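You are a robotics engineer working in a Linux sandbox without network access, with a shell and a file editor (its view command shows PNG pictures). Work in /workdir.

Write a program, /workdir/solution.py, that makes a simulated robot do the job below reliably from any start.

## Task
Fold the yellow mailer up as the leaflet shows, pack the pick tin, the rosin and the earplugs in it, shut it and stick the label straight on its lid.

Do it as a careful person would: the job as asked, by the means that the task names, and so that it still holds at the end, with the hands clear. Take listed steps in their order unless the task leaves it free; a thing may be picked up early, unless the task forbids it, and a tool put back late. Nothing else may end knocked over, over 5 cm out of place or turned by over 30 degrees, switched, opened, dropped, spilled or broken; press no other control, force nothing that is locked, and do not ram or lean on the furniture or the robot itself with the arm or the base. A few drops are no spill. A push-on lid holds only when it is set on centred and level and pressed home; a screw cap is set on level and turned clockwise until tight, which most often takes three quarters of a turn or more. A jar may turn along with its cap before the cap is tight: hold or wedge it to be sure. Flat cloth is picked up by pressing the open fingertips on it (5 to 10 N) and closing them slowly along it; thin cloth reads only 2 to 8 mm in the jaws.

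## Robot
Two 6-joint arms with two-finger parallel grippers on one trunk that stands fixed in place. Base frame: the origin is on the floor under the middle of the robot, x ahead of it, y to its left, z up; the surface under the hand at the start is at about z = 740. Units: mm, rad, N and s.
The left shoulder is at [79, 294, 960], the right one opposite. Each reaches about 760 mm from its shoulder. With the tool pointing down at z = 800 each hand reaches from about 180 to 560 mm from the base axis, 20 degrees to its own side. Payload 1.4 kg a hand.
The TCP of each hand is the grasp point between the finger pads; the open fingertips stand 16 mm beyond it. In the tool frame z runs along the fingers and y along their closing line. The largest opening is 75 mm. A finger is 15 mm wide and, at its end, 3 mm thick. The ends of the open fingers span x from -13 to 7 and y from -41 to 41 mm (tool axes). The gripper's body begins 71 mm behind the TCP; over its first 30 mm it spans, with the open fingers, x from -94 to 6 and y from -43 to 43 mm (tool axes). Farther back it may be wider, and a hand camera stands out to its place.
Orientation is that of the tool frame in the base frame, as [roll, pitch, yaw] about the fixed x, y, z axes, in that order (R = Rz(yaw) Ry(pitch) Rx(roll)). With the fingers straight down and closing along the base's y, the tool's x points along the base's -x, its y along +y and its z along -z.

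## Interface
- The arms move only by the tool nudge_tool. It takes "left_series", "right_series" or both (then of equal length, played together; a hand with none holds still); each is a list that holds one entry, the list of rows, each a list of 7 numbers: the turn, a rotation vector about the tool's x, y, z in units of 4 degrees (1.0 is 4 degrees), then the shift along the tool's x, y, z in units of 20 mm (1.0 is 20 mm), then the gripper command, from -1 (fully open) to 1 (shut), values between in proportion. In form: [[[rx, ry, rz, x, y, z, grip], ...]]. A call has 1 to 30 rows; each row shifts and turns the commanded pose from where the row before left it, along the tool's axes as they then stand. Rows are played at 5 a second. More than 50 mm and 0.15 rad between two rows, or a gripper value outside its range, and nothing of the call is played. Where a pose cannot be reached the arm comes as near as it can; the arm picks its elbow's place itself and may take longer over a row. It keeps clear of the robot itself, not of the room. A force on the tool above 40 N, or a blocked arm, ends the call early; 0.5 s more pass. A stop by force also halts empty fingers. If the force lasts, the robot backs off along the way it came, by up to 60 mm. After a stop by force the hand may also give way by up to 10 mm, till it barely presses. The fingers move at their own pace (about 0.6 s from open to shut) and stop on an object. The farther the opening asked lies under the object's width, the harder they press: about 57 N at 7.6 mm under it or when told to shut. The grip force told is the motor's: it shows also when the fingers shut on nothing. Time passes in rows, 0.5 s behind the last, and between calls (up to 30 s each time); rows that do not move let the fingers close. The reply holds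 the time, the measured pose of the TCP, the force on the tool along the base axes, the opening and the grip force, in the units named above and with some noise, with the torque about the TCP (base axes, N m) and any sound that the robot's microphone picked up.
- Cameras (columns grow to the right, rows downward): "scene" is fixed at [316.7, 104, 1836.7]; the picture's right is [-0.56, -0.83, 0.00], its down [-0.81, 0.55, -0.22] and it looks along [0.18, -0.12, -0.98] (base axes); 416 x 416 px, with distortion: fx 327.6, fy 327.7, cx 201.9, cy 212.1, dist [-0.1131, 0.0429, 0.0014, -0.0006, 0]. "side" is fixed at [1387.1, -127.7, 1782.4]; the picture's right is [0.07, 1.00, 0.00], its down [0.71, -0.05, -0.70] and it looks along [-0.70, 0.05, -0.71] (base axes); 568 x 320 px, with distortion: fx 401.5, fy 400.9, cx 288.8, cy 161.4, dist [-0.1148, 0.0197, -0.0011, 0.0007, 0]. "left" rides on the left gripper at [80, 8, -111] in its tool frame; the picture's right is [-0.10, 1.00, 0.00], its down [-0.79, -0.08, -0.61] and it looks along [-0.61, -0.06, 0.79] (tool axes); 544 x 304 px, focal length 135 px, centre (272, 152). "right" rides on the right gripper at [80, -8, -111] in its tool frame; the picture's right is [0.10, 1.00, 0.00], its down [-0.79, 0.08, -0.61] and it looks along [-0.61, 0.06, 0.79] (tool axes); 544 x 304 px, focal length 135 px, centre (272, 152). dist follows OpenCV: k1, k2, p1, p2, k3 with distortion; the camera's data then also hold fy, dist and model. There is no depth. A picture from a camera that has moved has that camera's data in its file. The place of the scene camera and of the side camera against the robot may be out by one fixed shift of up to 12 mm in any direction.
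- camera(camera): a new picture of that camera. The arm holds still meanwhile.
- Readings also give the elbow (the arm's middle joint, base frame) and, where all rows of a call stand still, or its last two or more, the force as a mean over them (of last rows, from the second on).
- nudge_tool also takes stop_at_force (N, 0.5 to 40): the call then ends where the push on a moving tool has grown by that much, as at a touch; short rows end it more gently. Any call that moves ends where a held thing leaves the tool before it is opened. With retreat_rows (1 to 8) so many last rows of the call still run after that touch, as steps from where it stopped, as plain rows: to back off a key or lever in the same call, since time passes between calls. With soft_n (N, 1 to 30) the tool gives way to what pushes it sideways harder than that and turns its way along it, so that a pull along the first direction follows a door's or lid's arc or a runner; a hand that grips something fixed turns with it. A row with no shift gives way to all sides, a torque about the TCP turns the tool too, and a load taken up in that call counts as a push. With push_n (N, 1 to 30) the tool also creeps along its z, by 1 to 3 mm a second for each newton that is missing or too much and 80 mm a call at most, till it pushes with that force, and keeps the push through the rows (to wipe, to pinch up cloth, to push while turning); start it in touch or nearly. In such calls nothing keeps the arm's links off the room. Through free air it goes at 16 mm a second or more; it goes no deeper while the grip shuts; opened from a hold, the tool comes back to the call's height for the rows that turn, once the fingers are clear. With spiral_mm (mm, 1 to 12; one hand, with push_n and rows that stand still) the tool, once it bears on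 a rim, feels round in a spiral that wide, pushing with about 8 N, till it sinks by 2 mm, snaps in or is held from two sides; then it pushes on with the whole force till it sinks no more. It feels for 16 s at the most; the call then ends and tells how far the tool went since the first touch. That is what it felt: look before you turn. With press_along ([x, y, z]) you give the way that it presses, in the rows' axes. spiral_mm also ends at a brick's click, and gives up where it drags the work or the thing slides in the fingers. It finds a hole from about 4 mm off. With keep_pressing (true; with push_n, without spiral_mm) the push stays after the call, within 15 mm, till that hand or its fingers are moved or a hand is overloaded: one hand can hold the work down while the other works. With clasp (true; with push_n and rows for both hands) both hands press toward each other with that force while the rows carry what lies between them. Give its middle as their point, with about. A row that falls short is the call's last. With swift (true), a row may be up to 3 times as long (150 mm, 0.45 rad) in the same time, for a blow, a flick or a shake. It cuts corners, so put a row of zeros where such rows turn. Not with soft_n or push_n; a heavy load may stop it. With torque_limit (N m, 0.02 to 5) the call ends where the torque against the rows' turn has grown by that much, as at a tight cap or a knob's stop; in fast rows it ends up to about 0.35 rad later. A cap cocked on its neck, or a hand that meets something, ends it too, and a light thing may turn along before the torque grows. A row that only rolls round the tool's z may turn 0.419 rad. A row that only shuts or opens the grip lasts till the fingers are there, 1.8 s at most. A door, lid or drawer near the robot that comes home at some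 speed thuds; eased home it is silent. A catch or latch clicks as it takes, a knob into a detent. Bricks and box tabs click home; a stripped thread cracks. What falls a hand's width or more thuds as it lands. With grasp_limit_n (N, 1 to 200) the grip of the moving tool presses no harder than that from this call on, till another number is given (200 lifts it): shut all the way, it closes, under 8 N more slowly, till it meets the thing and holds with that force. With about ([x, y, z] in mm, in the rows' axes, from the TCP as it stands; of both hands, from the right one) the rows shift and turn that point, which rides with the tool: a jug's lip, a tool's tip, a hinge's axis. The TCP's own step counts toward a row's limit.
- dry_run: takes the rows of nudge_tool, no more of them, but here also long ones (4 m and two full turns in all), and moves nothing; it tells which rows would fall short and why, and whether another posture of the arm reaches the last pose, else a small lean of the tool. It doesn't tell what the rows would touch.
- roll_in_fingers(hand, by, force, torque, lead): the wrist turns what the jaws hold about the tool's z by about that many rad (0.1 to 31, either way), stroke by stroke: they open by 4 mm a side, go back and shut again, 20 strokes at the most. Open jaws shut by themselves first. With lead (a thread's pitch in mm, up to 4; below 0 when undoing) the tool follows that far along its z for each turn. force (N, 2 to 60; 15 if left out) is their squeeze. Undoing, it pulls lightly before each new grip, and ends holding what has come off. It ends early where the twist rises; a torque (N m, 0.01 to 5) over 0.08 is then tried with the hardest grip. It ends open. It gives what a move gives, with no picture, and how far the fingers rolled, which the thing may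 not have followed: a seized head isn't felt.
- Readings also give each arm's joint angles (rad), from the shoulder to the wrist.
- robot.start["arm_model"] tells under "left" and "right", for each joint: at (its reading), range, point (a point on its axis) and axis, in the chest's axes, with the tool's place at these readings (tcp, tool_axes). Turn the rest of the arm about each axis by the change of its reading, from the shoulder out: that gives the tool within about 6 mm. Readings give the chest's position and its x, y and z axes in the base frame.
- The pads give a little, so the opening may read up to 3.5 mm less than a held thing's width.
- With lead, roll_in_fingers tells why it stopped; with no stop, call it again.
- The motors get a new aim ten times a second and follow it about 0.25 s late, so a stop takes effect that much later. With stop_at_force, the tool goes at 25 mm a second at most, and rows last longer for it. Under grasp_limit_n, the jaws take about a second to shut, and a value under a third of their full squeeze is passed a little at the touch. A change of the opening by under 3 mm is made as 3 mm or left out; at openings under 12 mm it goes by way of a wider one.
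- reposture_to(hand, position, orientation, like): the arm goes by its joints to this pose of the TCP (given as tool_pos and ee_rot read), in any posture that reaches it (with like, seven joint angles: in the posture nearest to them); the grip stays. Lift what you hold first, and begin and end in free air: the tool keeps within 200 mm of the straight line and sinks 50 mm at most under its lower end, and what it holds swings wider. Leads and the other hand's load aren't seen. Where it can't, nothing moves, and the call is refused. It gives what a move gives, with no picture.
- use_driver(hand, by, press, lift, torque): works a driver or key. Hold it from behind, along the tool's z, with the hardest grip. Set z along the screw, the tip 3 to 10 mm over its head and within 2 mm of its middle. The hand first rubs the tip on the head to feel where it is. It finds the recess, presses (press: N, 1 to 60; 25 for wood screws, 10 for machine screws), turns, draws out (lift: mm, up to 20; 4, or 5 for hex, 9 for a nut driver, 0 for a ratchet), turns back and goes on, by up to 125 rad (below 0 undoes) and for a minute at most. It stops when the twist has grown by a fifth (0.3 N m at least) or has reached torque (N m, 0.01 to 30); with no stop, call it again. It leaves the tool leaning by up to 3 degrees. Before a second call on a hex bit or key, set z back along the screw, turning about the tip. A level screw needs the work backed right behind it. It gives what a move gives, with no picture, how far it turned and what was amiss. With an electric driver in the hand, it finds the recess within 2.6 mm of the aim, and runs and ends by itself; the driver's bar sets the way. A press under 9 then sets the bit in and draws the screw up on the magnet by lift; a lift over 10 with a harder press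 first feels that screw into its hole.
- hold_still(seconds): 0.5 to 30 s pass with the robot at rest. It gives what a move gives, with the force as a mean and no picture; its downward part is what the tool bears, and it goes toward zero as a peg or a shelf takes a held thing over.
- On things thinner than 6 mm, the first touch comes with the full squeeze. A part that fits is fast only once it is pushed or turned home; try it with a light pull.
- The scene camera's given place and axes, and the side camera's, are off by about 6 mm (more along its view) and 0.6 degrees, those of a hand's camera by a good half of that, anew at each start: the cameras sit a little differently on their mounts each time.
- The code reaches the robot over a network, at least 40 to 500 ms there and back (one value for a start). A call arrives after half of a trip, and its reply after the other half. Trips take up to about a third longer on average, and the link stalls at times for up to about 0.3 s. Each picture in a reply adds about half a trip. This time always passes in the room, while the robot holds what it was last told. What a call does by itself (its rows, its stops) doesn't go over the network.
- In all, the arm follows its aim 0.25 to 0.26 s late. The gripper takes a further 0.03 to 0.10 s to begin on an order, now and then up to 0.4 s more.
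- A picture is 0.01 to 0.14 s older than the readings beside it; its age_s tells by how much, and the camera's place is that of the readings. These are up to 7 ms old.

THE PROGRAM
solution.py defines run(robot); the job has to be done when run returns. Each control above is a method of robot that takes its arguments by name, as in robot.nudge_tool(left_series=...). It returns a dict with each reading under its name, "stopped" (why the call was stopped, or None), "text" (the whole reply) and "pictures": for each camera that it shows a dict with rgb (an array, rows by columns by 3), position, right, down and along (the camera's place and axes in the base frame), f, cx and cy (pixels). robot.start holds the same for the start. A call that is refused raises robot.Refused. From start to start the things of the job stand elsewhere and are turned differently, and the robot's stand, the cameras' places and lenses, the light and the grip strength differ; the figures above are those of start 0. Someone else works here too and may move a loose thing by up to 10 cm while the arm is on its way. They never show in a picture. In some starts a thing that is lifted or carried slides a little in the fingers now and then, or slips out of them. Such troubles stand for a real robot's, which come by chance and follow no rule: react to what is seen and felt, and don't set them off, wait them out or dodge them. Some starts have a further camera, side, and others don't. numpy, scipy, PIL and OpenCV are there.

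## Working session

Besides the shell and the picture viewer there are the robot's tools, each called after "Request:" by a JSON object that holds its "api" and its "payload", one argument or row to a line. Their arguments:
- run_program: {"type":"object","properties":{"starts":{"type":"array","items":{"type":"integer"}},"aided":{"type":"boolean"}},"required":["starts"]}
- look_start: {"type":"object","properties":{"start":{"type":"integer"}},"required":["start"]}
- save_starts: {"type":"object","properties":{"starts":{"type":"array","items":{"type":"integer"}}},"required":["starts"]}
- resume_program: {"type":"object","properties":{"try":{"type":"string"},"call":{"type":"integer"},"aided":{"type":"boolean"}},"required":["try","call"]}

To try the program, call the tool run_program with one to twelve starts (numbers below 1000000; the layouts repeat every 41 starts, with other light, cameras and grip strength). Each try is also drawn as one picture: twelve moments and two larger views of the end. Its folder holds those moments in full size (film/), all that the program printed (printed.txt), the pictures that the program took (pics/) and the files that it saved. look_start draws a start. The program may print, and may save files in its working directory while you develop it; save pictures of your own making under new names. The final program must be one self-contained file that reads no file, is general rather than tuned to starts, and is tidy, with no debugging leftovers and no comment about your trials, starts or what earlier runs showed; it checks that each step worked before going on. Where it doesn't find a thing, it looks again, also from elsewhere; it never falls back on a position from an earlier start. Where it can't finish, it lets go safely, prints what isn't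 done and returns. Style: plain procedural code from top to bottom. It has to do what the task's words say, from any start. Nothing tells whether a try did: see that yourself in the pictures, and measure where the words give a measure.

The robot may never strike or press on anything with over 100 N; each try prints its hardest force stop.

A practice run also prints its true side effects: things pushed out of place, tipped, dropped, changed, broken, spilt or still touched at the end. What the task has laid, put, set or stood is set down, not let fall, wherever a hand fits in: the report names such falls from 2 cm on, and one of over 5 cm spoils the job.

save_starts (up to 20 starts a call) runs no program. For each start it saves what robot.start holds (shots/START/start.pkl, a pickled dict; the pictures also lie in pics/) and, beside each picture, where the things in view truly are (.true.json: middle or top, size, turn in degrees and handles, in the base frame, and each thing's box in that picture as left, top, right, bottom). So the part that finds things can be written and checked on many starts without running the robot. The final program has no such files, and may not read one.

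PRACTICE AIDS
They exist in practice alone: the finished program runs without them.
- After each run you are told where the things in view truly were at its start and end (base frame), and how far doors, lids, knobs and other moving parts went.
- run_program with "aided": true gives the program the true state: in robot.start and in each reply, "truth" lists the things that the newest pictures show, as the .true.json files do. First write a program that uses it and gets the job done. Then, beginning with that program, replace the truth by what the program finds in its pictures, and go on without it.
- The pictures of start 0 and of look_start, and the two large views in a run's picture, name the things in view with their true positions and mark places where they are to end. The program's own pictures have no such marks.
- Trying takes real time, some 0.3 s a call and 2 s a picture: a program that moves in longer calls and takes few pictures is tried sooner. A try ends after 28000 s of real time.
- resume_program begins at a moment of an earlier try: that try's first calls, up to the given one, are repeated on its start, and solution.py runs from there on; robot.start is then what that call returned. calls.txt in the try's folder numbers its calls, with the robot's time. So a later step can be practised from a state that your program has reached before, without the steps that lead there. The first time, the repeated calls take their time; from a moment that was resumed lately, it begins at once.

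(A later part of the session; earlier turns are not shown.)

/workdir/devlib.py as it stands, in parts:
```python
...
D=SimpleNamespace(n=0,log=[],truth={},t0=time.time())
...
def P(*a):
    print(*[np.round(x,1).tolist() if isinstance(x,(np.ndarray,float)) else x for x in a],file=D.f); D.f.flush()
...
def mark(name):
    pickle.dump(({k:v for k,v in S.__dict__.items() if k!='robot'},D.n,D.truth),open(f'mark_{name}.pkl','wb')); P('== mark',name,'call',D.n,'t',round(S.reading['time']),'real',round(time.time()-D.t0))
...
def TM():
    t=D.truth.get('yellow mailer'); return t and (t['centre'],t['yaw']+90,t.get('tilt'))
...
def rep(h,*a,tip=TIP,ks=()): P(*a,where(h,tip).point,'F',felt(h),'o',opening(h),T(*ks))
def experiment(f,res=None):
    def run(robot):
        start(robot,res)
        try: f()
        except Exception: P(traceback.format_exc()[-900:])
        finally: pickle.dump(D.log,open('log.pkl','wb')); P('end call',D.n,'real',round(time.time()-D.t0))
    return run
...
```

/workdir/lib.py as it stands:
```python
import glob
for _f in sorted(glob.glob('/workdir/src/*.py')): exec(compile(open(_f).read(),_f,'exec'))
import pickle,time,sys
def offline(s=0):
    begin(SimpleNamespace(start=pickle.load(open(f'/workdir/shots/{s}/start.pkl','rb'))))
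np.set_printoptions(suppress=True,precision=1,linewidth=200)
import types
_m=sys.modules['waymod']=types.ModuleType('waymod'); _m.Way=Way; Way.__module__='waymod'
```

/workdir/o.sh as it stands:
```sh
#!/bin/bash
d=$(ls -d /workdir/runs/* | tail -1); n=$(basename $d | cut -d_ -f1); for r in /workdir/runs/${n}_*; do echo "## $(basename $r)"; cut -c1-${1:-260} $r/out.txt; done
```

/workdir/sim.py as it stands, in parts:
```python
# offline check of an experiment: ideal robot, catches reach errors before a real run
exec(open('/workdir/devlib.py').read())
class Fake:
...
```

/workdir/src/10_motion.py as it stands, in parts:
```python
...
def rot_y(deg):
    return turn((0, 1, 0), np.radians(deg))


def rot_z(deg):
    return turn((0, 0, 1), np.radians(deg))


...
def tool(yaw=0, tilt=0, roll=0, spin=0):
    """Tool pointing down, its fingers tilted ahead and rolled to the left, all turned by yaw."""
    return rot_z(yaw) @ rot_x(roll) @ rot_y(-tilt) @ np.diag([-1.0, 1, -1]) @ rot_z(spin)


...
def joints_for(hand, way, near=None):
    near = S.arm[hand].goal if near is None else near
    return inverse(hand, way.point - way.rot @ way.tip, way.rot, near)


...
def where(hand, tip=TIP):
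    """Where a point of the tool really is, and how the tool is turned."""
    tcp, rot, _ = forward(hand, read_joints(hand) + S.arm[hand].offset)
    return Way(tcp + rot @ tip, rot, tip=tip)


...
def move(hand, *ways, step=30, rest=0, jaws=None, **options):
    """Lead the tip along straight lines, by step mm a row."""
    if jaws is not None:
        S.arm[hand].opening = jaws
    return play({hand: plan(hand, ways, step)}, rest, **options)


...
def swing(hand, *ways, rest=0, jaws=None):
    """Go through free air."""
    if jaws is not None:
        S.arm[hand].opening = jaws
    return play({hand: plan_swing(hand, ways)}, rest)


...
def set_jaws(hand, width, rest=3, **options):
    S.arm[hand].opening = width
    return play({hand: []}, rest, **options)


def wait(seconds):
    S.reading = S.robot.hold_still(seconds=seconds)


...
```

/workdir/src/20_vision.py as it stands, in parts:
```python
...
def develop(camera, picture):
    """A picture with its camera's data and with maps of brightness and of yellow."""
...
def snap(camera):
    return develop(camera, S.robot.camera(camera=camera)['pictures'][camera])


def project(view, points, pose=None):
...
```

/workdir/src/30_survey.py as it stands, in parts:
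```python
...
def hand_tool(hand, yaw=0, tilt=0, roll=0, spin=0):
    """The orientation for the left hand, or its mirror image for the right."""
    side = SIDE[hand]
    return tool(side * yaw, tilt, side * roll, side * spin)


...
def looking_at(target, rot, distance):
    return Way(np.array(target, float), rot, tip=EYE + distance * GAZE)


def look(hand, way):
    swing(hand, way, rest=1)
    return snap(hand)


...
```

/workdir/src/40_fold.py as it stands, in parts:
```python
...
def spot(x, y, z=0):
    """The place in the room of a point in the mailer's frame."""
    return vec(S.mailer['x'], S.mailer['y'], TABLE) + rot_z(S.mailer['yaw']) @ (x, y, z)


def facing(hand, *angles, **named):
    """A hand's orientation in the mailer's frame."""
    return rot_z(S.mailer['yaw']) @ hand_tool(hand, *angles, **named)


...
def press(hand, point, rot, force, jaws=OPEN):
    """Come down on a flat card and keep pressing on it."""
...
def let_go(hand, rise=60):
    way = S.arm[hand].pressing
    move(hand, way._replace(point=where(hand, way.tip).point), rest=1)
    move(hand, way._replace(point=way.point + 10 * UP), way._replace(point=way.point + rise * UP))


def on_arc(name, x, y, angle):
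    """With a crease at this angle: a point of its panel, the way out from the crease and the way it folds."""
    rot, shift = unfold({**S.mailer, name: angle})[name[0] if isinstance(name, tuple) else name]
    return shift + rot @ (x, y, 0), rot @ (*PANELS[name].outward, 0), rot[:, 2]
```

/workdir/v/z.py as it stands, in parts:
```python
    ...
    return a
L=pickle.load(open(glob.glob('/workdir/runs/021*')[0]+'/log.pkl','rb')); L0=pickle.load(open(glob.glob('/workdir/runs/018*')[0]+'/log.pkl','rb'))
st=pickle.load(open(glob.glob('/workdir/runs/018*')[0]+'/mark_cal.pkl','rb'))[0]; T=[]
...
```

```bash
cd /workdir; ./o.sh; python3 mont.py - 1:
```

```text
## 024_start12
held [337.9, -14.6, 739.3] F [-2.8, -3.4, 29.6] o 75.0 []
341.1 -2.4 0.1
== mark held call 44 t 94 real 17
push [440.8, 152.8, 740.0] [438.9, 148.4, 739.5] F [0.2, 9.0, 1.9] o 75.0 []
lifted [440.8, 129.8, 786.3] [441.6, 122.2, 785.2] F [0.0, 0.6, -1.7] o 75.0 [21.3, -0.0]
off [437.3, 168.0, 803.2] F [1.4, -1.5, 0.2] o 75.0 [21.3, 0.0]
== mark ear call 51 t 107 real 38
front [448.8, 172.8, 746.0] [445.4, 172.6, 742.5] F [0.4, -0.1, 1.2] o 75.0 []
under [448.9, 107.8, 741.0] [444.8, 105.4, 738.3] F [1.1, 1.8, -2.0] o 75.0 [0.0, -0.0, 21.3, 0.0]
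15 [448.0, 96.0, 751.3] [444.0, 103.5, 746.7] F [2.6, 6.6, -3.1] o 75.0 [6.8, -0.0, 41.9, 0.0]
30 [443.8, 92.8, 763.4] [441.6, 102.4, 752.5] F [4.5, 4.1, -7.0] o 75.0 [13.9, -0.0, 50.5, 0.0]
45 [436.7, 92.7, 774.0] [436.7, 102.6, 763.5] F [5.5, 3.8, -7.0] o 75.0 [28.2, -0.0, 51.7, 0.0]
60 [427.0, 92.7, 782.4] [415.8, 91.7, 776.6] F [2.0, 1.4, -2.0] o 75.0 [7.3, -0.0, 109.7, 0.0]
75 [415.5, 92.7, 788.1] [389.4, 79.5, 786.1] F [0.6, 0.0, -0.3] o 75.0 [7.3, -0.0, 56.7, 0.0]
90 [402.9, 92.7, 790.5] [373.1, 84.2, 775.5] F [1.1, -0.1, 1.6] o 75.0 [7.3, -0.0, 56.7, 0.0]
== mark up call 67 t 128 real 70
end call 67 real 70
```

View /workdir/v/m.png

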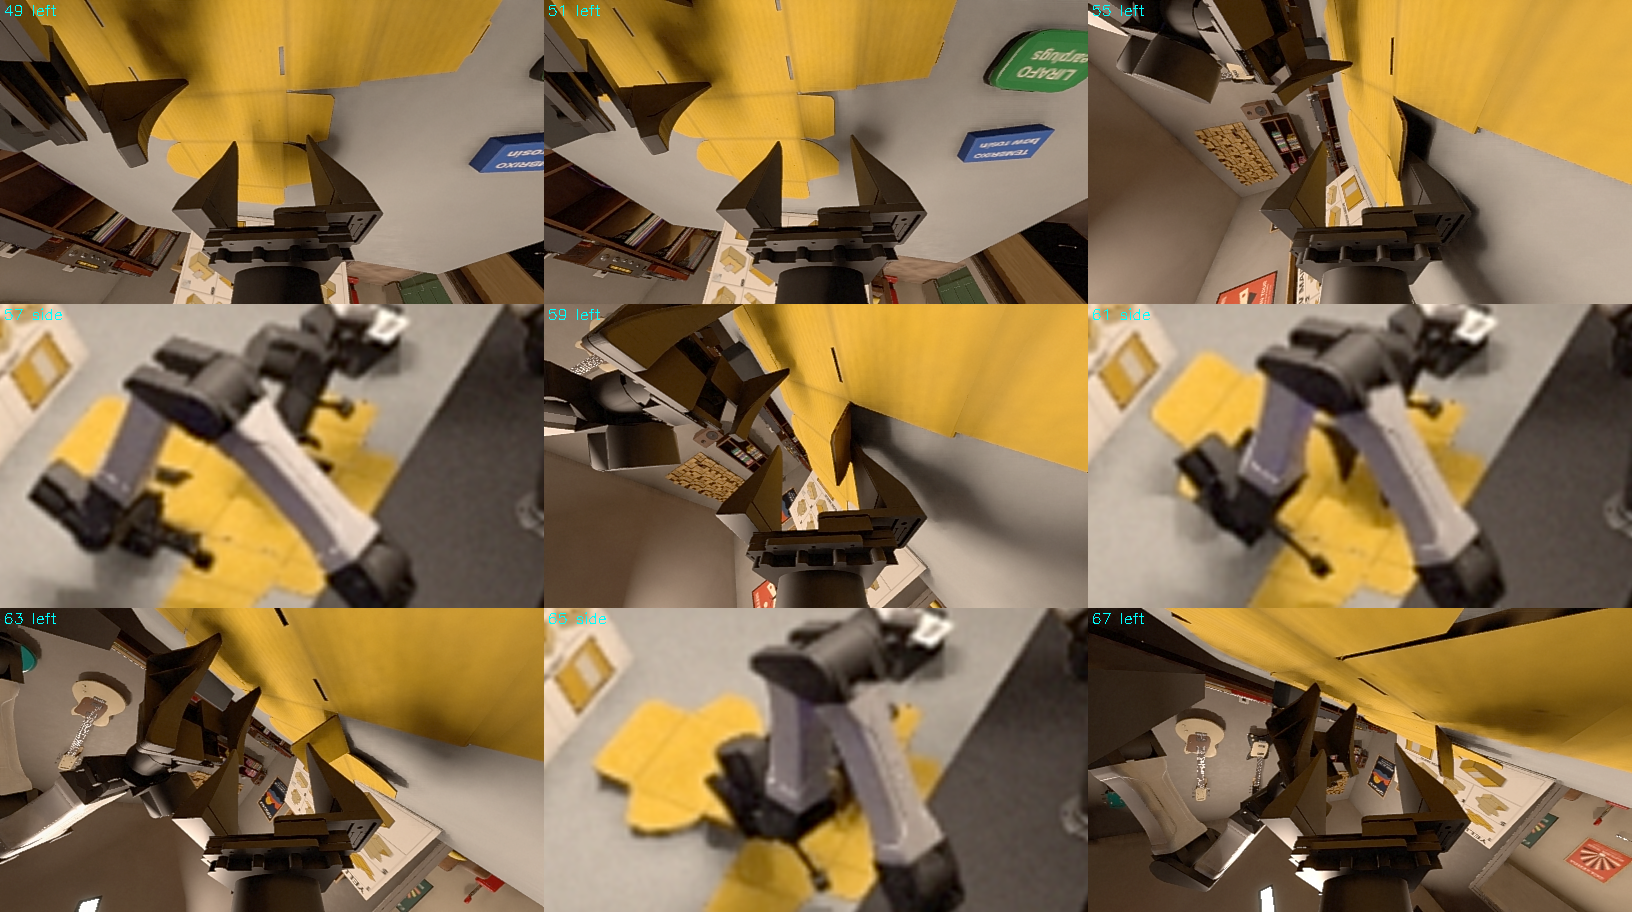

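```bash
cd /workdir; cat > solution.py <<'E'
exec(open('/workdir/devlib.py').read())
def exp():
    h='left'; ks=('back','lid','left back ear','left wing')
    tip=TIP+(0,39,0); ori=lambda a:rot_z(S.mailer['yaw'])@rot_y(-a*.7)@hand_tool(h,0,0,-72+a*.1,0)
    R=ori(0); X=122
    swing(h,Way(spot(X,185,40),R,tip=tip)); move(h,Way(spot(X,175,8),R,tip=tip),step=15)
    move(h,Way(spot(X,160,1),R,-1*UP,tip),Way(spot(X,106,1),R,-1*UP-vec(0,2,0),tip),step=6); rep(h,'under',spot(X,106,1),tip=tip,ks=ks)
    def arcs(a0,a1,y,F,py=0):
        W=[]
        for b in np.arange(a0,a1+.1,3):
            E,u,n=on_arc('back',X,y,b); W.append(Way(E-3*n,ori(b),F*n+vec(0,-py,0),tip))
        return W
    W=arcs(3,39,104,6,2); move(h,*W,step=10,rest=3); snap(h); rep(h,'first',W[-1].point,tip=tip,ks=ks)
    move(h,*arcs(6,30,106,0)[::-2],Way(spot(X,108,1),R,-1*UP,tip),step=10); snap(h); rep(h,'down',tip=tip,ks=ks)
    move(h,Way(spot(X,86,1),R,vec(0,-3,0),tip),step=5); snap(h); rep(h,'in',spot(X,86,1),tip=tip,ks=ks)
    for a in range(9,99,30):
        W=arcs(a+3,a+30,84,6,1); move(h,*W,step=10,rest=1); snap(h); rep(h,a+30,W[-1].point,tip=tip,ks=ks)
    move(h,*arcs(45,93,84,0)[::-2],step=10); snap('side'); rep(h,'back',tip=tip,ks=ks)
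    mark('up')
run=experiment(exp,('024','ear'))
E
```

```text
(no output)
```

Request:
{"api": "resume_program", "payload": {
  "try": "024_start12",
  "call": 51,
  "aided": true
}}

```text
start 12: the program ran to its end; ended at 131 s after 13 calls; force stops 0; side effects: merch mailer is still touched; merch mailer back is still touched; merch mailer left back ear is still touched; merch mailer lid is still touched; merch mailer left dust is still touched; picture: runs/025_start12/film.png
truly, at the start (base frame, mm): yellow mailer middle [334.0, 1.0, 741.0], turned -89.0 degrees; pick tin middle [260.0, 361.0, 748.0], turned -108.0 degrees; yellow mailer inside top [338.0, 1.0, 743.0], turned -89.0 degrees; rosin middle [469.0, 374.0, 748.0], turned -80.0 degrees; earplugs middle [374.0, 350.0, 748.0], turned -97.0 degrees; label middle [342.0, -362.0, 815.0], turned -102.0 degrees; yellow mailer left inner wall middle [330.0, 221.0, 741.0], turned to 0.0 degrees (shut 90.0, open 0.0); yellow mailer left wall top middle [330.0, 181.0, 741.0], turned to 0.0 degrees (shut 90.0, open 0.0); yellow mailer front wall middle [238.0, -1.0, 741.0], turned to 0.0 degrees (shut 90.0, open 0.0); yellow mailer right front ear middle [241.0, -128.0, 741.0], turned to -0.0 degrees (shut 90.0, open 0.0); yellow mailer left outer wall middle [331.0, 141.0, 741.0], turned to -0.0 degrees (shut 90.0, open 0.0); yellow mailer right outer wall middle [336.0, -140.0, 741.0], turned to -0.0 degrees (shut 90.0, open 0.0); yellow mailer left back ear middle [426.0, 129.0, 741.0], turned to 0.0 degrees (shut 90.0, open 0.0); yellow mailer right wall top middle [337.0, -180.0, 741.0], turned to 0.0 degrees (shut 90.0, open 0.0); yellow mailer back wall middle [430.0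, 2.0, 741.0], turned to -0.0 degrees (shut 90.0, open 0.0); yellow mailer left front ear middle [237.0, 125.0, 741.0], turned to -0.0 degrees (shut 90.0, open 0.0)
truly, at the end (base frame, mm): yellow mailer middle [334.0, 1.0, 741.0], turned -89.0 degrees; pick tin middle [260.0, 361.0, 748.0], turned -108.0 degrees; yellow mailer inside top [338.0, 1.0, 743.0], turned -89.0 degrees; rosin middle [469.0, 374.0, 748.0], turned -80.0 degrees; earplugs middle [374.0, 350.0, 748.0], turned -97.0 degrees; label middle [342.0, -362.0, 815.0], turned -102.0 degrees; yellow mailer left back ear middle [385.0, 127.0, 778.0], turned to 23.0 degrees (shut 90.0, open 0.0); yellow mailer back wall middle [398.0, 3.0, 778.0], turned to 82.6 degrees (shut 90.0, open 0.0); yellow mailer left lid wing middle [416.0, 122.0, 870.0], turned to -9.9 degrees (shut 90.0, open 0.0); yellow mailer front wall middle [238.0, -1.0, 742.0], turned to 0.0 degrees (shut 90.0, open 0.0); yellow mailer lid middle [414.0, 3.0, 871.0], turned to -4.1 degrees (shut 90.0, open 0.0); yellow mailer left outer wall middle [331.0, 142.0, 742.0], turned to 0.0 degrees (shut 90.0, open 0.0); yellow mailer right outer wall middle [337.0, -139.0, 742.0], turned to 0.0 degrees (shut 90.0, open 0.0); yellow mailer right back ear middle [400.0, -124.0, 777.0], turned to 0.0 degrees (shut 90.0, open 0.0); yellow mailer left wall top middle [330.0, 182.0, 742.0], turned to -0.0 degrees (shut 90.0, open 0.0); yellow mailer right front ear middle [242.0, -127.0, 742.0], turned to 0.0 degrees (shut 90.0, open 0.0)
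truly, parts that move: yellow mailer left inner wall turns from 90 (shut) to 0 (open) degrees: 0 at the start, 0 to 0 on the way, -0 at the end; yellow mailer left wall top turns from 90 (shut) to 0 (open) degrees: 0 at the start, 0 to 0 on the way, -0 at the end; yellow mailer front wall turns from 90 (shut) to 0 (open) degrees: 0 at the start, 0 to 0 on the way, 0 at the end; yellow mailer right front ear turns from 90 (shut) to 0 (open) degrees: -0 at the start, -0 to -0 on the way, 0 at the end; yellow mailer left outer wall turns from 90 (shut) to 0 (open) degrees: -0 at the start, -0 to -0 on the way, 0 at the end; yellow mailer right outer wall turns from 90 (shut) to 0 (open) degrees: -0 at the start, -0 to -0 on the way, 0 at the end; yellow mailer left back ear turns from 90 (shut) to 0 (open) degrees: 0 at the start, 0 to 42.3 on the way, 23 at the end; yellow mailer right wall top turns from 90 (shut) to 0 (open) degrees: 0 at the start, 0 to 0 on the way, -0 at the end
```

```bash
cd /workdir; ./o.sh; python3 mont.py - 1:
```

```text
## 025_start12
under [462.9, 103.8, 741.0] [459.0, 104.2, 738.3] F [3.0, 3.8, -0.5] o 75.0 [0.2, -0.0, 22.6, 0.0]
first [450.7, 101.8, 778.8] [444.8, 102.2, 775.5] F [5.1, 3.2, -6.3] o 75.0 [38.2, -0.0, 42.3, 0.0]
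down [462.2, 106.8, 737.7] F [-2.5, -0.8, 1.1] o 75.0 [13.7, -0.1, 22.5, 0.0]
in [462.9, 83.8, 741.0] [457.3, 78.4, 741.8] F [3.3, 1.9, -2.2] o 75.0 [13.7, -0.1, 22.5, 0.0]
39 [450.8, 81.8, 778.8] [442.0, 80.5, 775.5] F [4.7, 0.5, -6.2] o 75.0 [52.5, -2.2, 22.5, -4.7]
69 [425.3, 81.7, 799.2] [416.7, 85.1, 792.4] F [5.6, 2.2, -4.0] o 75.0 [82.6, -4.1, 23.0, -9.9]
Traceback (most recent call last):
  File "<string>", line 48, in run
  File "solution.py", line 17, in exp
    W=arcs(a+3,a+30,84,6,1); move(h,*W,step=10,rest=1); snap(h); rep(h,a+30,W[-1].point,tip=tip,ks=ks)
                             ~~~~^^^^^^^^^^^^^^^^^^^^^
  File "/workdir/src/10_motion.py", line 230, in move
    return play({hand: plan(hand, ways, step)}, rest, **options)
                       ~~~~^^^^^^^^^^^^^^^^^^
  File "/workdir/src/10_motion.py", line 190, in plan
    raise GiveUp(f'the {hand} hand cannot reach {np.round(between.point)}')
<run_path>.GiveUp: the left hand cannot reach [396.  82. 804.]

end call 64 real 75
```

```bash
cd /workdir
cat > solution.py <<'E'
exec(open('/workdir/devlib.py').read())
def exp():
    h='left'; ks=('back','lid','left back ear','left wing')
    tip=TIP+(0,39,0); ori=lambda a:rot_z(S.mailer['yaw'])@rot_y(-a*.8)@hand_tool(h,0,0,-72+a*.1,0)
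    R=ori(0); X=122
    swing(h,Way(spot(X,185,40),R,tip=tip)); move(h,Way(spot(X,175,8),R,tip=tip),step=15)
    move(h,Way(spot(X,160,1),R,-1*UP,tip),Way(spot(X,106,1),R,-1*UP-vec(0,2,0),tip),step=6)
    def arcs(a0,a1,y,F,py=0,ori=ori,tip=tip,X=X,down=0):
        W=[]
        for b in np.arange(a0,a1+.1,3 if a1>a0 else -3):
            E,u,n=on_arc('back',X,y,b); W.append(Way(E-3*n,ori(b),F*n+vec(0,-py,0)-down*u,tip))
        return W
    move(h,*arcs(3,39,104,6,2),step=10,rest=3)
    move(h,*arcs(6,30,106,0)[::-2],Way(spot(X,108,1),R,-1*UP,tip),step=10)
    move(h,Way(spot(X,90,1),R,vec(0,-2,0),tip),step=5)
    W=arcs(9,54,90,6,1); move(h,*W,step=10,rest=3); snap(h); rep(h,'second',W[-1].point,tip=tip,ks=ks)
    move(h,*arcs(12,45,90,0)[::-2],step=10); move(h,Way(spot(X,185,15),ori(12),tip=tip)); snap(h); rep(h,'out',tip=tip,ks=ks)
    mark('second')
    R=facing(h,-5,0,-65); tip=TIP+(3,0,0); o=lambda a:R; X=124
    swing(h,Way(spot(X,190,25),R,tip=tip),jaws=0,rest=3); move(h,Way(spot(X,150,8),R,tip=tip),Way(spot(X,85,6),R,tip=tip),step=10); snap(h); rep(h,'in',tip=tip,ks=ks)
    for a in (12,42,72):
        W=arcs(a+3,a+30,85,5,1,o,tip,X); move(h,*W,step=10,rest=1); snap(h); rep(h,a+30,W[-1].point,tip=tip,ks=ks)
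    move(h,*arcs(42,96,85,0,0,o,tip,X)[::-2],step=10); snap(h); rep(h,'back',tip=tip,ks=ks)
    mark('third')
    let_go('right'); press('right',spot(0,-172,3),facing('right',-90,45),30); rep('right','held')
    for a in (42,72,102,126):
        W=arcs(a+3,a+30 if a<100 else a+24,85,4,1,o,tip,X,2); move(h,*W,step=10,rest=1); snap(h); rep(h,a,W[-1].point,tip=tip,ks=ks); P(TM())
    snap('side'); wait(10); snap(h); rep(h,'held',tip=tip,ks=ks)
    move(h,*arcs(72,144,85,0,0,o,tip,X)[::-2],step=10); snap(h); rep(h,'back',tip=tip,ks=ks); P(TM())
    mark('over')
run=experiment(exp,('024','ear'))
E
```

```text
(no output)
```

Request:
{"api": "resume_program", "payload": {
  "try": "024_start12",
  "call": 51,
  "aided": true
}}

```text
start 12: the program ran to its end; ended at 191 s after 41 calls; force stops 1, the hardest at 40 N; side effects: merch mailer is still touched; merch mailer left back ear is still touched; picture: runs/026_start12/film.png
truly, at the start (base frame, mm): yellow mailer middle [334.0, 1.0, 741.0], turned -89.0 degrees; pick tin middle [260.0, 361.0, 748.0], turned -108.0 degrees; yellow mailer inside top [338.0, 1.0, 743.0], turned -89.0 degrees; rosin middle [469.0, 374.0, 748.0], turned -80.0 degrees; earplugs middle [374.0, 350.0, 748.0], turned -97.0 degrees; label middle [342.0, -362.0, 815.0], turned -102.0 degrees; yellow mailer left inner wall middle [330.0, 221.0, 741.0], turned to 0.0 degrees (shut 90.0, open 0.0); yellow mailer left wall top middle [330.0, 181.0, 741.0], turned to 0.0 degrees (shut 90.0, open 0.0); yellow mailer front wall middle [238.0, -1.0, 741.0], turned to 0.0 degrees (shut 90.0, open 0.0); yellow mailer right front ear middle [241.0, -128.0, 741.0], turned to -0.0 degrees (shut 90.0, open 0.0); yellow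 mailer left outer wall middle [331.0, 141.0, 741.0], turned to -0.0 degrees (shut 90.0, open 0.0); yellow mailer right outer wall middle [336.0, -140.0, 741.0], turned to -0.0 degrees (shut 90.0, open 0.0); yellow mailer left back ear middle [426.0, 129.0, 741.0], turned to 0.0 degrees (shut 90.0, open 0.0); yellow mailer right wall top middle [337.0, -180.0, 741.0], turned to 0.0 degrees (shut 90.0, open 0.0); yellow mailer back wall middle [430.0, 2.0, 741.0], turned to -0.0 degrees (shut 90.0, open 0.0); yellow mailer left front ear middle [237.0, 125.0, 741.0], turned to -0.0 degrees (shut 90.0, open 0.0)
truly, at the end (base frame, mm): yellow mailer middle [349.0, -24.0, 753.0], turned -100.0 degrees; pick tin middle [260.0, 361.0, 748.0], turned -108.0 degrees; yellow mailer inside top [353.0, -24.0, 755.0], turned -100.0 degrees; rosin middle [469.0, 374.0, 748.0], turned -80.0 degrees; earplugs middle [374.0, 350.0, 748.0], turned -97.0 degrees; label middle [342.0, -362.0, 815.0], turned -102.0 degrees; yellow mailer left outer wall middle [373.0, 114.0, 769.0], turned to 0.2 degrees (shut 90.0, open 0.0); yellow mailer left back ear middle [455.0, 74.0, 795.0], turned to 46.8 degrees (shut 90.0, open 0.0); yellow mailer right outer wall middle [325.0, -161.0, 741.0], turned to 6.5 degrees (shut 90.0, open 0.0); yellow mailer right back ear middle [419.0, -164.0, 751.0], turned to 5.0 degrees (shut 90.0, open 0.0); yellow mailer left wall top middle [380.0, 153.0, 774.0], turned to -0.0 degrees (shut 90.0, open 0.0); yellow mailer right wall top middle [319.0, -201.0, 742.0], turned to 0.1 degrees (shut 90.0, open 0.0); yellow mailer left inner wall middle [387.0, 192.0, 778.0], turned to -0.0 degrees (shut 90.0, open 0.0); yellow mailer back wall middle [442.0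, -41.0, 764.0], turned to 16.9 degrees (shut 90.0, open 0.0); yellow mailer right inner wall middle [312.0, -240.0, 742.0], turned to 0.0 degrees (shut 90.0, open 0.0); yellow mailer right front ear middle [235.0, -132.0, 742.0], turned to 6.0 degrees (shut 90.0, open 0.0)
truly, parts that move: yellow mailer left inner wall turns from 90 (shut) to 0 (open) degrees: 0 at the start, 0 to 0 on the way, -0 at the end; yellow mailer left wall top turns from 90 (shut) to 0 (open) degrees: 0 at the start, 0 to 0 on the way, -0 at the end; yellow mailer front wall turns from 90 (shut) to 0 (open) degrees: 0 at the start, 0 to 1.2 on the way, 1.2 at the end; yellow mailer right front ear turns from 90 (shut) to 0 (open) degrees: -0 at the start, -0 to 6 on the way, 6 at the end; yellow mailer left outer wall turns from 90 (shut) to 0 (open) degrees: -0 at the start, -0.5 to 0.2 on the way, 0.2 at the end; yellow mailer right outer wall turns from 90 (shut) to 0 (open) degrees: -0 at the start, -0 to 6.5 on the way, 6.5 at the end; yellow mailer left back ear turns from 90 (shut) to 0 (open) degrees: 0 at the start, 0 to 63.6 on the way, 46.8 at the end; yellow mailer right wall top turns from 90 (shut) to 0 (open) degrees: 0 at the start, 0 to 0.1 on the way, 0.1 at the end
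```

```bash
cd /workdir; ./o.sh; python3 mont.py - -9:
```

```text
## 026_start12
second [439.4, 87.8, 790.7] [427.7, 85.1, 788.0] F [4.9, 1.1, -4.6] o 75.0 [70.3, -0.4, 22.5, -1.1]
out [464.6, 185.1, 756.2] F [-2.4, -1.2, 0.4] o 75.0 [28.4, -0.2, 22.4, 1.4]
== mark second call 62 t 132 real 40
in [464.9, 96.1, 741.2] F [2.8, 6.7, -1.4] o 0.0 [26.9, -0.4, 22.4, 1.7]
  ! 66 stopped in row 3 (right hand): the force on the tool passed its limit at 40 N (the readings are from after the stop); the commanded pose is now the measured one []
42 [450.2, 82.8, 782.8] [462.8, 94.0, 752.4] F [-1.5, -0.7, -0.2] o 0.0 [31.2, -0.9, 22.4, 3.6]
72 [422.8, 82.7, 802.4] [422.8, 91.0, 784.5] F [5.6, 5.0, -4.0] o 0.0 [64.3, -3.0, 22.6, -20.2]
102 [389.3, 82.7, 805.7] [383.3, 92.5, 781.7] F [4.4, 3.9, -2.9] o 0.0 [72.1, -2.5, 22.6, -41.6]
back [448.0, 87.5, 773.2] F [-2.5, 0.9, 0.3] o 0.0 [41.9, 1.3, 22.4, -11.4]
== mark third call 73 t 150 real 71
held [378.4, -121.2, 752.1] F [-1.6, -0.7, 8.8] o 74.9 []
42 [422.8, 82.7, 802.4] [410.1, 86.8, 784.7] F [3.9, 1.8, -3.2] o 0.0 [23.3, 1.3, 43.1, 13.0]
([317.0, -24.0, 752.0], 4.0, 6)
72 [389.3, 82.7, 805.7] [373.1, 87.7, 784.0] F [1.5, 2.1, -2.1] o 0.0 [22.3, 1.3, 63.6, 1.7]
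([317.0, -24.0, 751.0], 4.0, 5)
102 [364.1, 82.6, 795.8] [351.6, 88.1, 773.4] F [1.4, 1.6, -2.0] o 0.0 [21.7, 1.3, 59.7, 1.7]
([317.0, -23.0, 747.0], 4.0, 3)
126 [345.1, 82.6, 776.6] [338.7, 87.9, 753.1] F [1.0, 1.2, 0.1] o 0.0 [21.4, 1.3, 50.9, 1.7]
([316.0, -23.0, 741.0], 4.0, 0)
held [337.7, 87.6, 752.6] F [0.5, 1.0, 0.7] o 0.0 [21.0, 1.3, 50.7, 1.7]
back [417.1, 85.8, 791.9] F [-2.9, -0.2, 0.1] o 0.0 [16.9, 1.3, 46.8, 1.7]
([349.0, -24.0, 753.0], -10.0, 6)
== mark over call 92 t 190 real 124
end call 92 real 124
```

```bash
cd /workdir; python3 mont.py - 1:7
```

```text
(no output)
```

View /workdir/v/m.png

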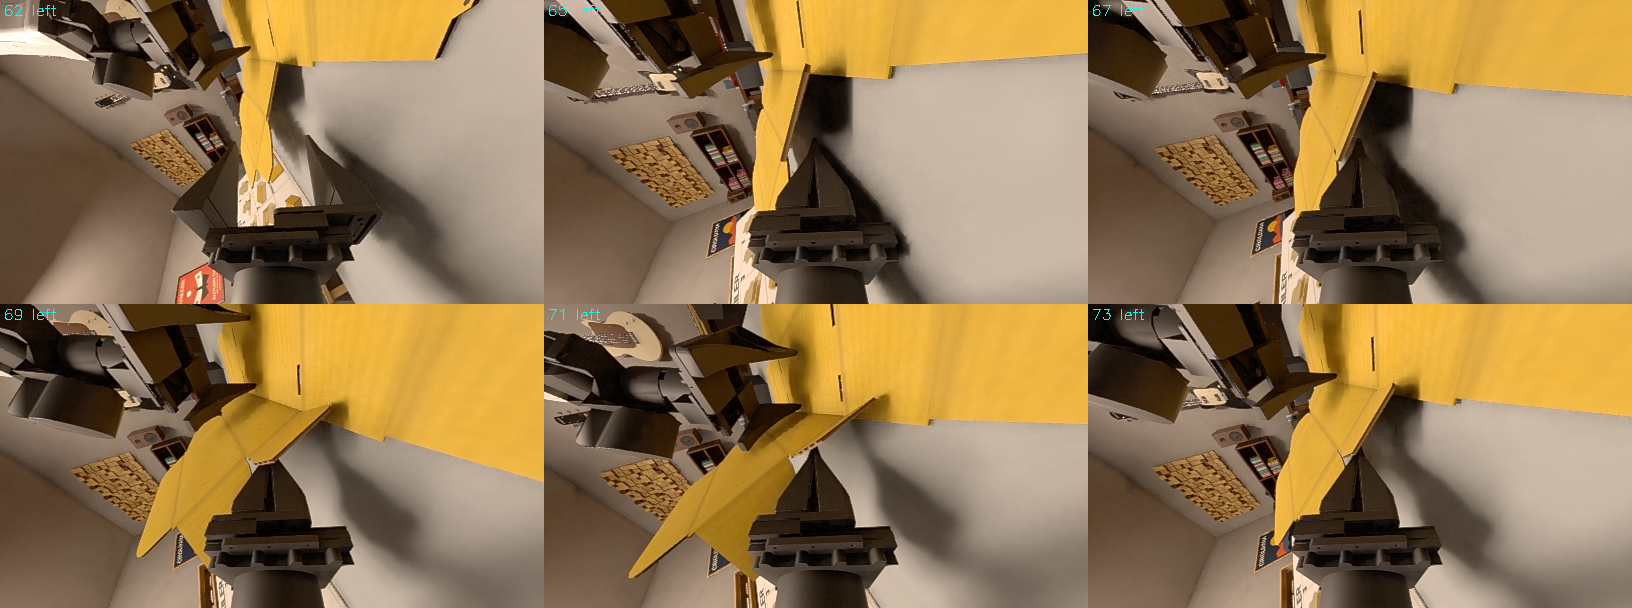

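```bash
cd /workdir
cat > solution.py <<'E'
exec(open('/workdir/devlib.py').read())
def exp():
    h='left'
    for jaws in (75,0):
        for spin in (0,90,-90):
            swing(h,Way(vec(400,60,800),tool(0,0,0,spin)),jaws=jaws,rest=3)
            D.tag=f'{jaws} {spin}'
            look('right',looking_at(vec(400,60,900),tool(90,45,0,0),260)._replace(point=vec(400,20,900)))
    swing(h,Way(vec(380,60,860),tool(0,0,-75,0)),jaws=0,rest=3); D.tag='front'; snap('right')
    set_jaws(h,75); snap('right')
run=experiment(exp,('022_start12','cal'))
E
cat > t.py <<'E'
from lib import *
offline(12)
for tilt in (45,70,90,110):
  w=looking_at(vec(400,20,900),tool(90,tilt,0,0),260); print(tilt,joints_for('right',w), w.point-w.rot@w.tip, w.rot@GAZE)
E
python3 t.py
```

```text
45 [ 0.3  0.3  1.8  0.7  0.8 -1.1] [ 400.  -102.3  911.2] [ 0.   1.  -0.1]
70 [ 0.2  0.4  2.1  0.1  0.4 -1.1] [400.  -95.6 858.4] [0.  1.  0.3]
90 None [400.  -74.4 821.4] [0.  0.8 0.6]
110 None [400.  -41.8 793.9] [0.  0.5 0.8]
```

Request:
{"api": "resume_program", "payload": {
  "try": "022_start12",
  "call": 38
}}

```text
start 12: the program ran to its end; ended at 96 s after 6 calls; force stops 0; side effects: none; picture: runs/027_start12/film.png
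truly, at the start (base frame, mm): yellow mailer middle [334.0, 1.0, 741.0], turned -89.0 degrees; pick tin middle [260.0, 361.0, 748.0], turned -108.0 degrees; yellow mailer inside top [338.0, 1.0, 743.0], turned -89.0 degrees; rosin middle [469.0, 374.0, 748.0], turned -80.0 degrees; earplugs middle [374.0, 350.0, 748.0], turned -97.0 degrees; label middle [342.0, -362.0, 815.0], turned -102.0 degrees; yellow mailer left inner wall middle [330.0, 221.0, 741.0], turned to 0.0 degrees (shut 90.0, open 0.0); yellow mailer left wall top middle [330.0, 181.0, 741.0], turned to 0.0 degrees (shut 90.0, open 0.0); yellow mailer front wall middle [238.0, -1.0, 741.0], turned to 0.0 degrees (shut 90.0, open 0.0); yellow mailer right front ear middle [241.0, -128.0, 741.0], turned to -0.0 degrees (shut 90.0, open 0.0); yellow mailer left outer wall middle [331.0, 141.0, 741.0], turned to -0.0 degrees (shut 90.0, open 0.0); yellow mailer right outer wall middle [336.0, -140.0, 741.0], turned to -0.0 degrees (shut 90.0, open 0.0); yellow mailer left back ear middle [426.0, 129.0, 741.0], turned to 0.0 degrees (shut 90.0, open 0.0); yellow mailer right wall top middle [337.0, -180.0, 741.0], turned to 0.0 degrees (shut 90.0, open 0.0); yellow mailer back wall middle [430.0, 2.0, 741.0], turned to -0.0 degrees (shut 90.0, open 0.0); yellow mailer left front ear middle [237.0, 125.0, 741.0], turned to -0.0 degrees (shut 90.0, open 0.0)
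truly, at the end (base frame, mm): yellow mailer middle [334.0, 1.0, 741.0], turned -89.0 degrees; pick tin middle [260.0, 361.0, 748.0], turned -108.0 degrees; yellow mailer inside top [338.0, 1.0, 743.0], turned -89.0 degrees; rosin middle [469.0, 374.0, 748.0], turned -80.0 degrees; earplugs middle [374.0, 350.0, 748.0], turned -97.0 degrees; label middle [342.0, -362.0, 815.0], turned -102.0 degrees; yellow mailer left back ear middle [426.0, 129.0, 741.0], turned to 0.0 degrees (shut 90.0, open 0.0); yellow mailer back wall middle [430.0, 2.0, 741.0], turned to -0.0 degrees (shut 90.0, open 0.0); yellow mailer left outer wall middle [331.0, 141.0, 741.0], turned to -0.0 degrees (shut 90.0, open 0.0); yellow mailer left wall top middle [330.0, 181.0, 741.0], turned to 0.0 degrees (shut 90.0, open 0.0); yellow mailer left lid wing middle [522.0, 124.0, 741.0], turned to 0.0 degrees (shut 90.0, open 0.0); yellow mailer lid middle [524.0, 4.0, 741.0], turned to -0.0 degrees (shut 90.0, open 0.0); yellow mailer right back ear middle [431.0, -124.0, 741.0], turned to 0.0 degrees (shut 90.0, open 0.0); yellow mailer left front ear middle [237.0, 125.0, 741.0], turned to -0.0 degrees (shut 90.0, open 0.0); yellow mailer left inner wall middle [330.0, 221.0, 741.0], turned to 0.0 degrees (shut 90.0, open 0.0); yellow mailer front wall middle [238.0, -1.0, 741.0], turned to 0.0 degrees (shut 90.0, open 0.0)
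truly, parts that move: yellow mailer left inner wall turns from 90 (shut) to 0 (open) degrees: 0 at the start, 0 to 0 on the way, 0 at the end; yellow mailer left wall top turns from 90 (shut) to 0 (open) degrees: 0 at the start, 0 to 0 on the way, 0 at the end; yellow mailer front wall turns from 90 (shut) to 0 (open) degrees: 0 at the start, 0 to 0 on the way, 0 at the end; yellow mailer right front ear turns from 90 (shut) to 0 (open) degrees: -0 at the start, -0 to -0 on the way, -0 at the end; yellow mailer left outer wall turns from 90 (shut) to 0 (open) degrees: -0 at the start, -0 to -0 on the way, -0 at the end; yellow mailer right outer wall turns from 90 (shut) to 0 (open) degrees: -0 at the start, -0 to -0 on the way, -0 at the end; yellow mailer left back ear turns from 90 (shut) to 0 (open) degrees: 0 at the start, 0 to 0 on the way, 0 at the end; yellow mailer right wall top turns from 90 (shut) to 0 (open) degrees: 0 at the start, 0 to 0 on the way, 0 at the end
```

```bash
cd /workdir; ./o.sh; cat > hv.py <<'E'
from lib import *
L=pickle.load(open(sorted(glob.glob('runs/027*'))[0]+'/log.pkl','rb'))
T=[]
for e in L[:6]:
    S.reading=e['reading']; S.arm=e['arm']; v=develop(e['cam'],e['pic']); w=where('left',vec(0,0,0))
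    d=w.rot.T@(v.place-w.point); side=abs(d[1])>abs(d[0])
    a,z=np.meshgrid(np.arange(-140,120,.6),np.arange(-230,30,.6))
    loc=np.dstack([a,a*0+np.sign(d[1])*30,z]) if side else np.dstack([a*0+(0 if d[0]>0 else -60),a,z])
    px=project(v,loc@w.rot.T+w.point).astype('f4'); im=cv2.remap((255*(v.rgb/255)**.5).astype('u1'),px[...,0],px[...,1],cv2.INTER_CUBIC)
    for k in range(-140,120,20): x=int((k+140)/.6); im[:,x]=im[:,x]*.7+(0,0,75); cv2.putText(im,str(k),(x-10,10),0,.3,(255,255,0))
    for k in range(-220,30,20): y=int((k+230)/.6); im[y]=im[y]*.7+(0,0,75); cv2.putText(im,str(k),(0,y),0,.3,(255,255,0))
    cv2.putText(im,e['tag']+' '+str(d.round()),(30,425),0,.45,(255,0,0)); T.append(im)
cv2.imwrite('v/m.png',np.vstack([np.hstack(T[:3]),np.hstack(T[3:])])[...,::-1])
E
python3 hv.py
```

```text
## 027_start12
Traceback (most recent call last):
  File "<string>", line 48, in run
  File "solution.py", line 6, in exp
    swing(h,Way(vec(400,60,800),tool(0,0,0,spin)),jaws=jaws,rest=3)
    ~~~~~^^^^^^^^^^^^^^^^^^^^^^^^^^^^^^^^^^^^^^^^^^^^^^^^^^^^^^^^^^
  File "/workdir/src/10_motion.py", line 250, in swing
    return play({hand: plan_swing(hand, ways)}, rest)
                       ~~~~~~~~~~^^^^^^^^^^^^
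  File "/workdir/src/10_motion.py", line 240, in plan_swing
    raise GiveUp(f'the {hand} hand cannot reach {np.round(way.point)}')
<run_path>.GiveUp: the left hand cannot reach [400.  60. 800.]

end call 44 real 12Traceback (most recent call last):
  File "/workdir/hv.py", line 13, in <module>
    cv2.imwrite('v/m.png',np.vstack([np.hstack(T[:3]),np.hstack(T[3:])])[...,::-1])
                                                      ~~~~~~~~~^^^^^^^
    return _nx.concatenate(arrs, 1, dtype=dtype, casting=casting)
           ~~~~~~~~~~~~~~~^^^^^^^^^^^^^^^^^^^^^^^^^^^^^^^^^^^^^^^
ValueError: need at least one array to concatenate
```

View /workdir/v/m.png

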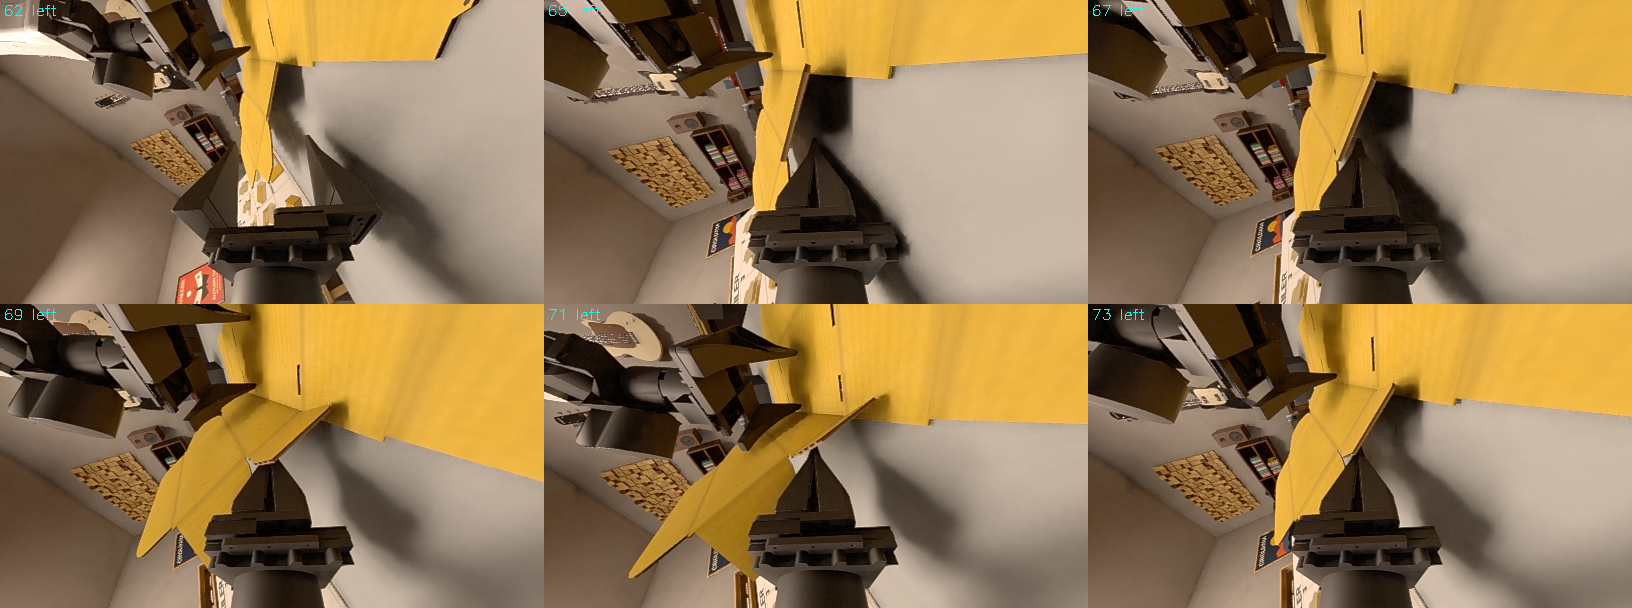

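```bash
cd /workdir; sed -i 's/for spin in (0,90,-90)/for spin in (0,90)/' solution.py; sed -i "s/027/028/; s/L\[:6\]/L[:4]/; s/T\[:3\]/T[:2]/; s/T\[3:\]/T[2:]/" hv.py; echo ok
```

```text
ok
```

Request:
{"api": "resume_program", "payload": {
  "try": "022_start12",
  "call": 38
}}

```text
start 12: the program ran to its end; ended at 115 s after 16 calls; force stops 0; side effects: none; picture: runs/028_start12/film.png
truly, at the start (base frame, mm): yellow mailer middle [334.0, 1.0, 741.0], turned -89.0 degrees; pick tin middle [260.0, 361.0, 748.0], turned -108.0 degrees; yellow mailer inside top [338.0, 1.0, 743.0], turned -89.0 degrees; rosin middle [469.0, 374.0, 748.0], turned -80.0 degrees; earplugs middle [374.0, 350.0, 748.0], turned -97.0 degrees; label middle [342.0, -362.0, 815.0], turned -102.0 degrees; yellow mailer left inner wall middle [330.0, 221.0, 741.0], turned to 0.0 degrees (shut 90.0, open 0.0); yellow mailer left wall top middle [330.0, 181.0, 741.0], turned to 0.0 degrees (shut 90.0, open 0.0); yellow mailer front wall middle [238.0, -1.0, 741.0], turned to 0.0 degrees (shut 90.0, open 0.0); yellow mailer right front ear middle [241.0, -128.0, 741.0], turned to -0.0 degrees (shut 90.0, open 0.0); yellow mailer left outer wall middle [331.0, 141.0, 741.0], turned to -0.0 degrees (shut 90.0, open 0.0); yellow mailer right outer wall middle [336.0, -140.0, 741.0], turned to -0.0 degrees (shut 90.0, open 0.0); yellow mailer left back ear middle [426.0, 129.0, 741.0], turned to 0.0 degrees (shut 90.0, open 0.0); yellow mailer right wall top middle [337.0, -180.0, 741.0], turned to 0.0 degrees (shut 90.0, open 0.0); yellow mailer back wall middle [430.0, 2.0, 741.0], turned to -0.0 degrees (shut 90.0, open 0.0); yellow mailer left front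 ear middle [237.0, 125.0, 741.0], turned to -0.0 degrees (shut 90.0, open 0.0)
truly, at the end (base frame, mm): yellow mailer middle [334.0, 1.0, 741.0], turned -89.0 degrees; pick tin middle [260.0, 361.0, 748.0], turned -108.0 degrees; yellow mailer inside top [338.0, 1.0, 743.0], turned -89.0 degrees; rosin middle [469.0, 374.0, 748.0], turned -80.0 degrees; earplugs middle [374.0, 350.0, 748.0], turned -97.0 degrees; label middle [342.0, -362.0, 815.0], turned -102.0 degrees; yellow mailer left outer wall middle [331.0, 141.0, 741.0], turned to -0.0 degrees (shut 90.0, open 0.0); yellow mailer left back ear middle [426.0, 129.0, 741.0], turned to 0.0 degrees (shut 90.0, open 0.0); yellow mailer back wall middle [430.0, 2.0, 741.0], turned to -0.0 degrees (shut 90.0, open 0.0); yellow mailer left wall top middle [330.0, 181.0, 741.0], turned to 0.0 degrees (shut 90.0, open 0.0); yellow mailer right back ear middle [431.0, -124.0, 741.0], turned to 0.0 degrees (shut 90.0, open 0.0); yellow mailer right outer wall middle [336.0, -140.0, 741.0], turned to -0.0 degrees (shut 90.0, open 0.0); yellow mailer left front ear middle [237.0, 125.0, 741.0], turned to -0.0 degrees (shut 90.0, open 0.0); yellow mailer left inner wall middle [330.0, 221.0, 741.0], turned to 0.0 degrees (shut 90.0, open 0.0); yellow mailer right wall top middle [337.0, -180.0, 741.0], turned to 0.0 degrees (shut 90.0, open 0.0); yellow mailer front wall middle [238.0, -1.0, 741.0], turned to 0.0 degrees (shut 90.0, open 0.0)
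truly, parts that move: yellow mailer left inner wall turns from 90 (shut) to 0 (open) degrees: 0 at the start, 0 to 0 on the way, 0 at the end; yellow mailer left wall top turns from 90 (shut) to 0 (open) degrees: 0 at the start, 0 to 0 on the way, 0 at the end; yellow mailer front wall turns from 90 (shut) to 0 (open) degrees: 0 at the start, 0 to 0 on the way, 0 at the end; yellow mailer right front ear turns from 90 (shut) to 0 (open) degrees: -0 at the start, -0 to -0 on the way, -0 at the end; yellow mailer left outer wall turns from 90 (shut) to 0 (open) degrees: -0 at the start, -0 to -0 on the way, -0 at the end; yellow mailer right outer wall turns from 90 (shut) to 0 (open) degrees: -0 at the start, -0 to -0 on the way, -0 at the end; yellow mailer left back ear turns from 90 (shut) to 0 (open) degrees: 0 at the start, 0 to 0 on the way, 0 at the end; yellow mailer right wall top turns from 90 (shut) to 0 (open) degrees: 0 at the start, 0 to 0 on the way, 0 at the end
```

```bash
cd /workdir; ./o.sh; python3 hv.py
```

```text
## 028_start12
end call 54 real 35
```

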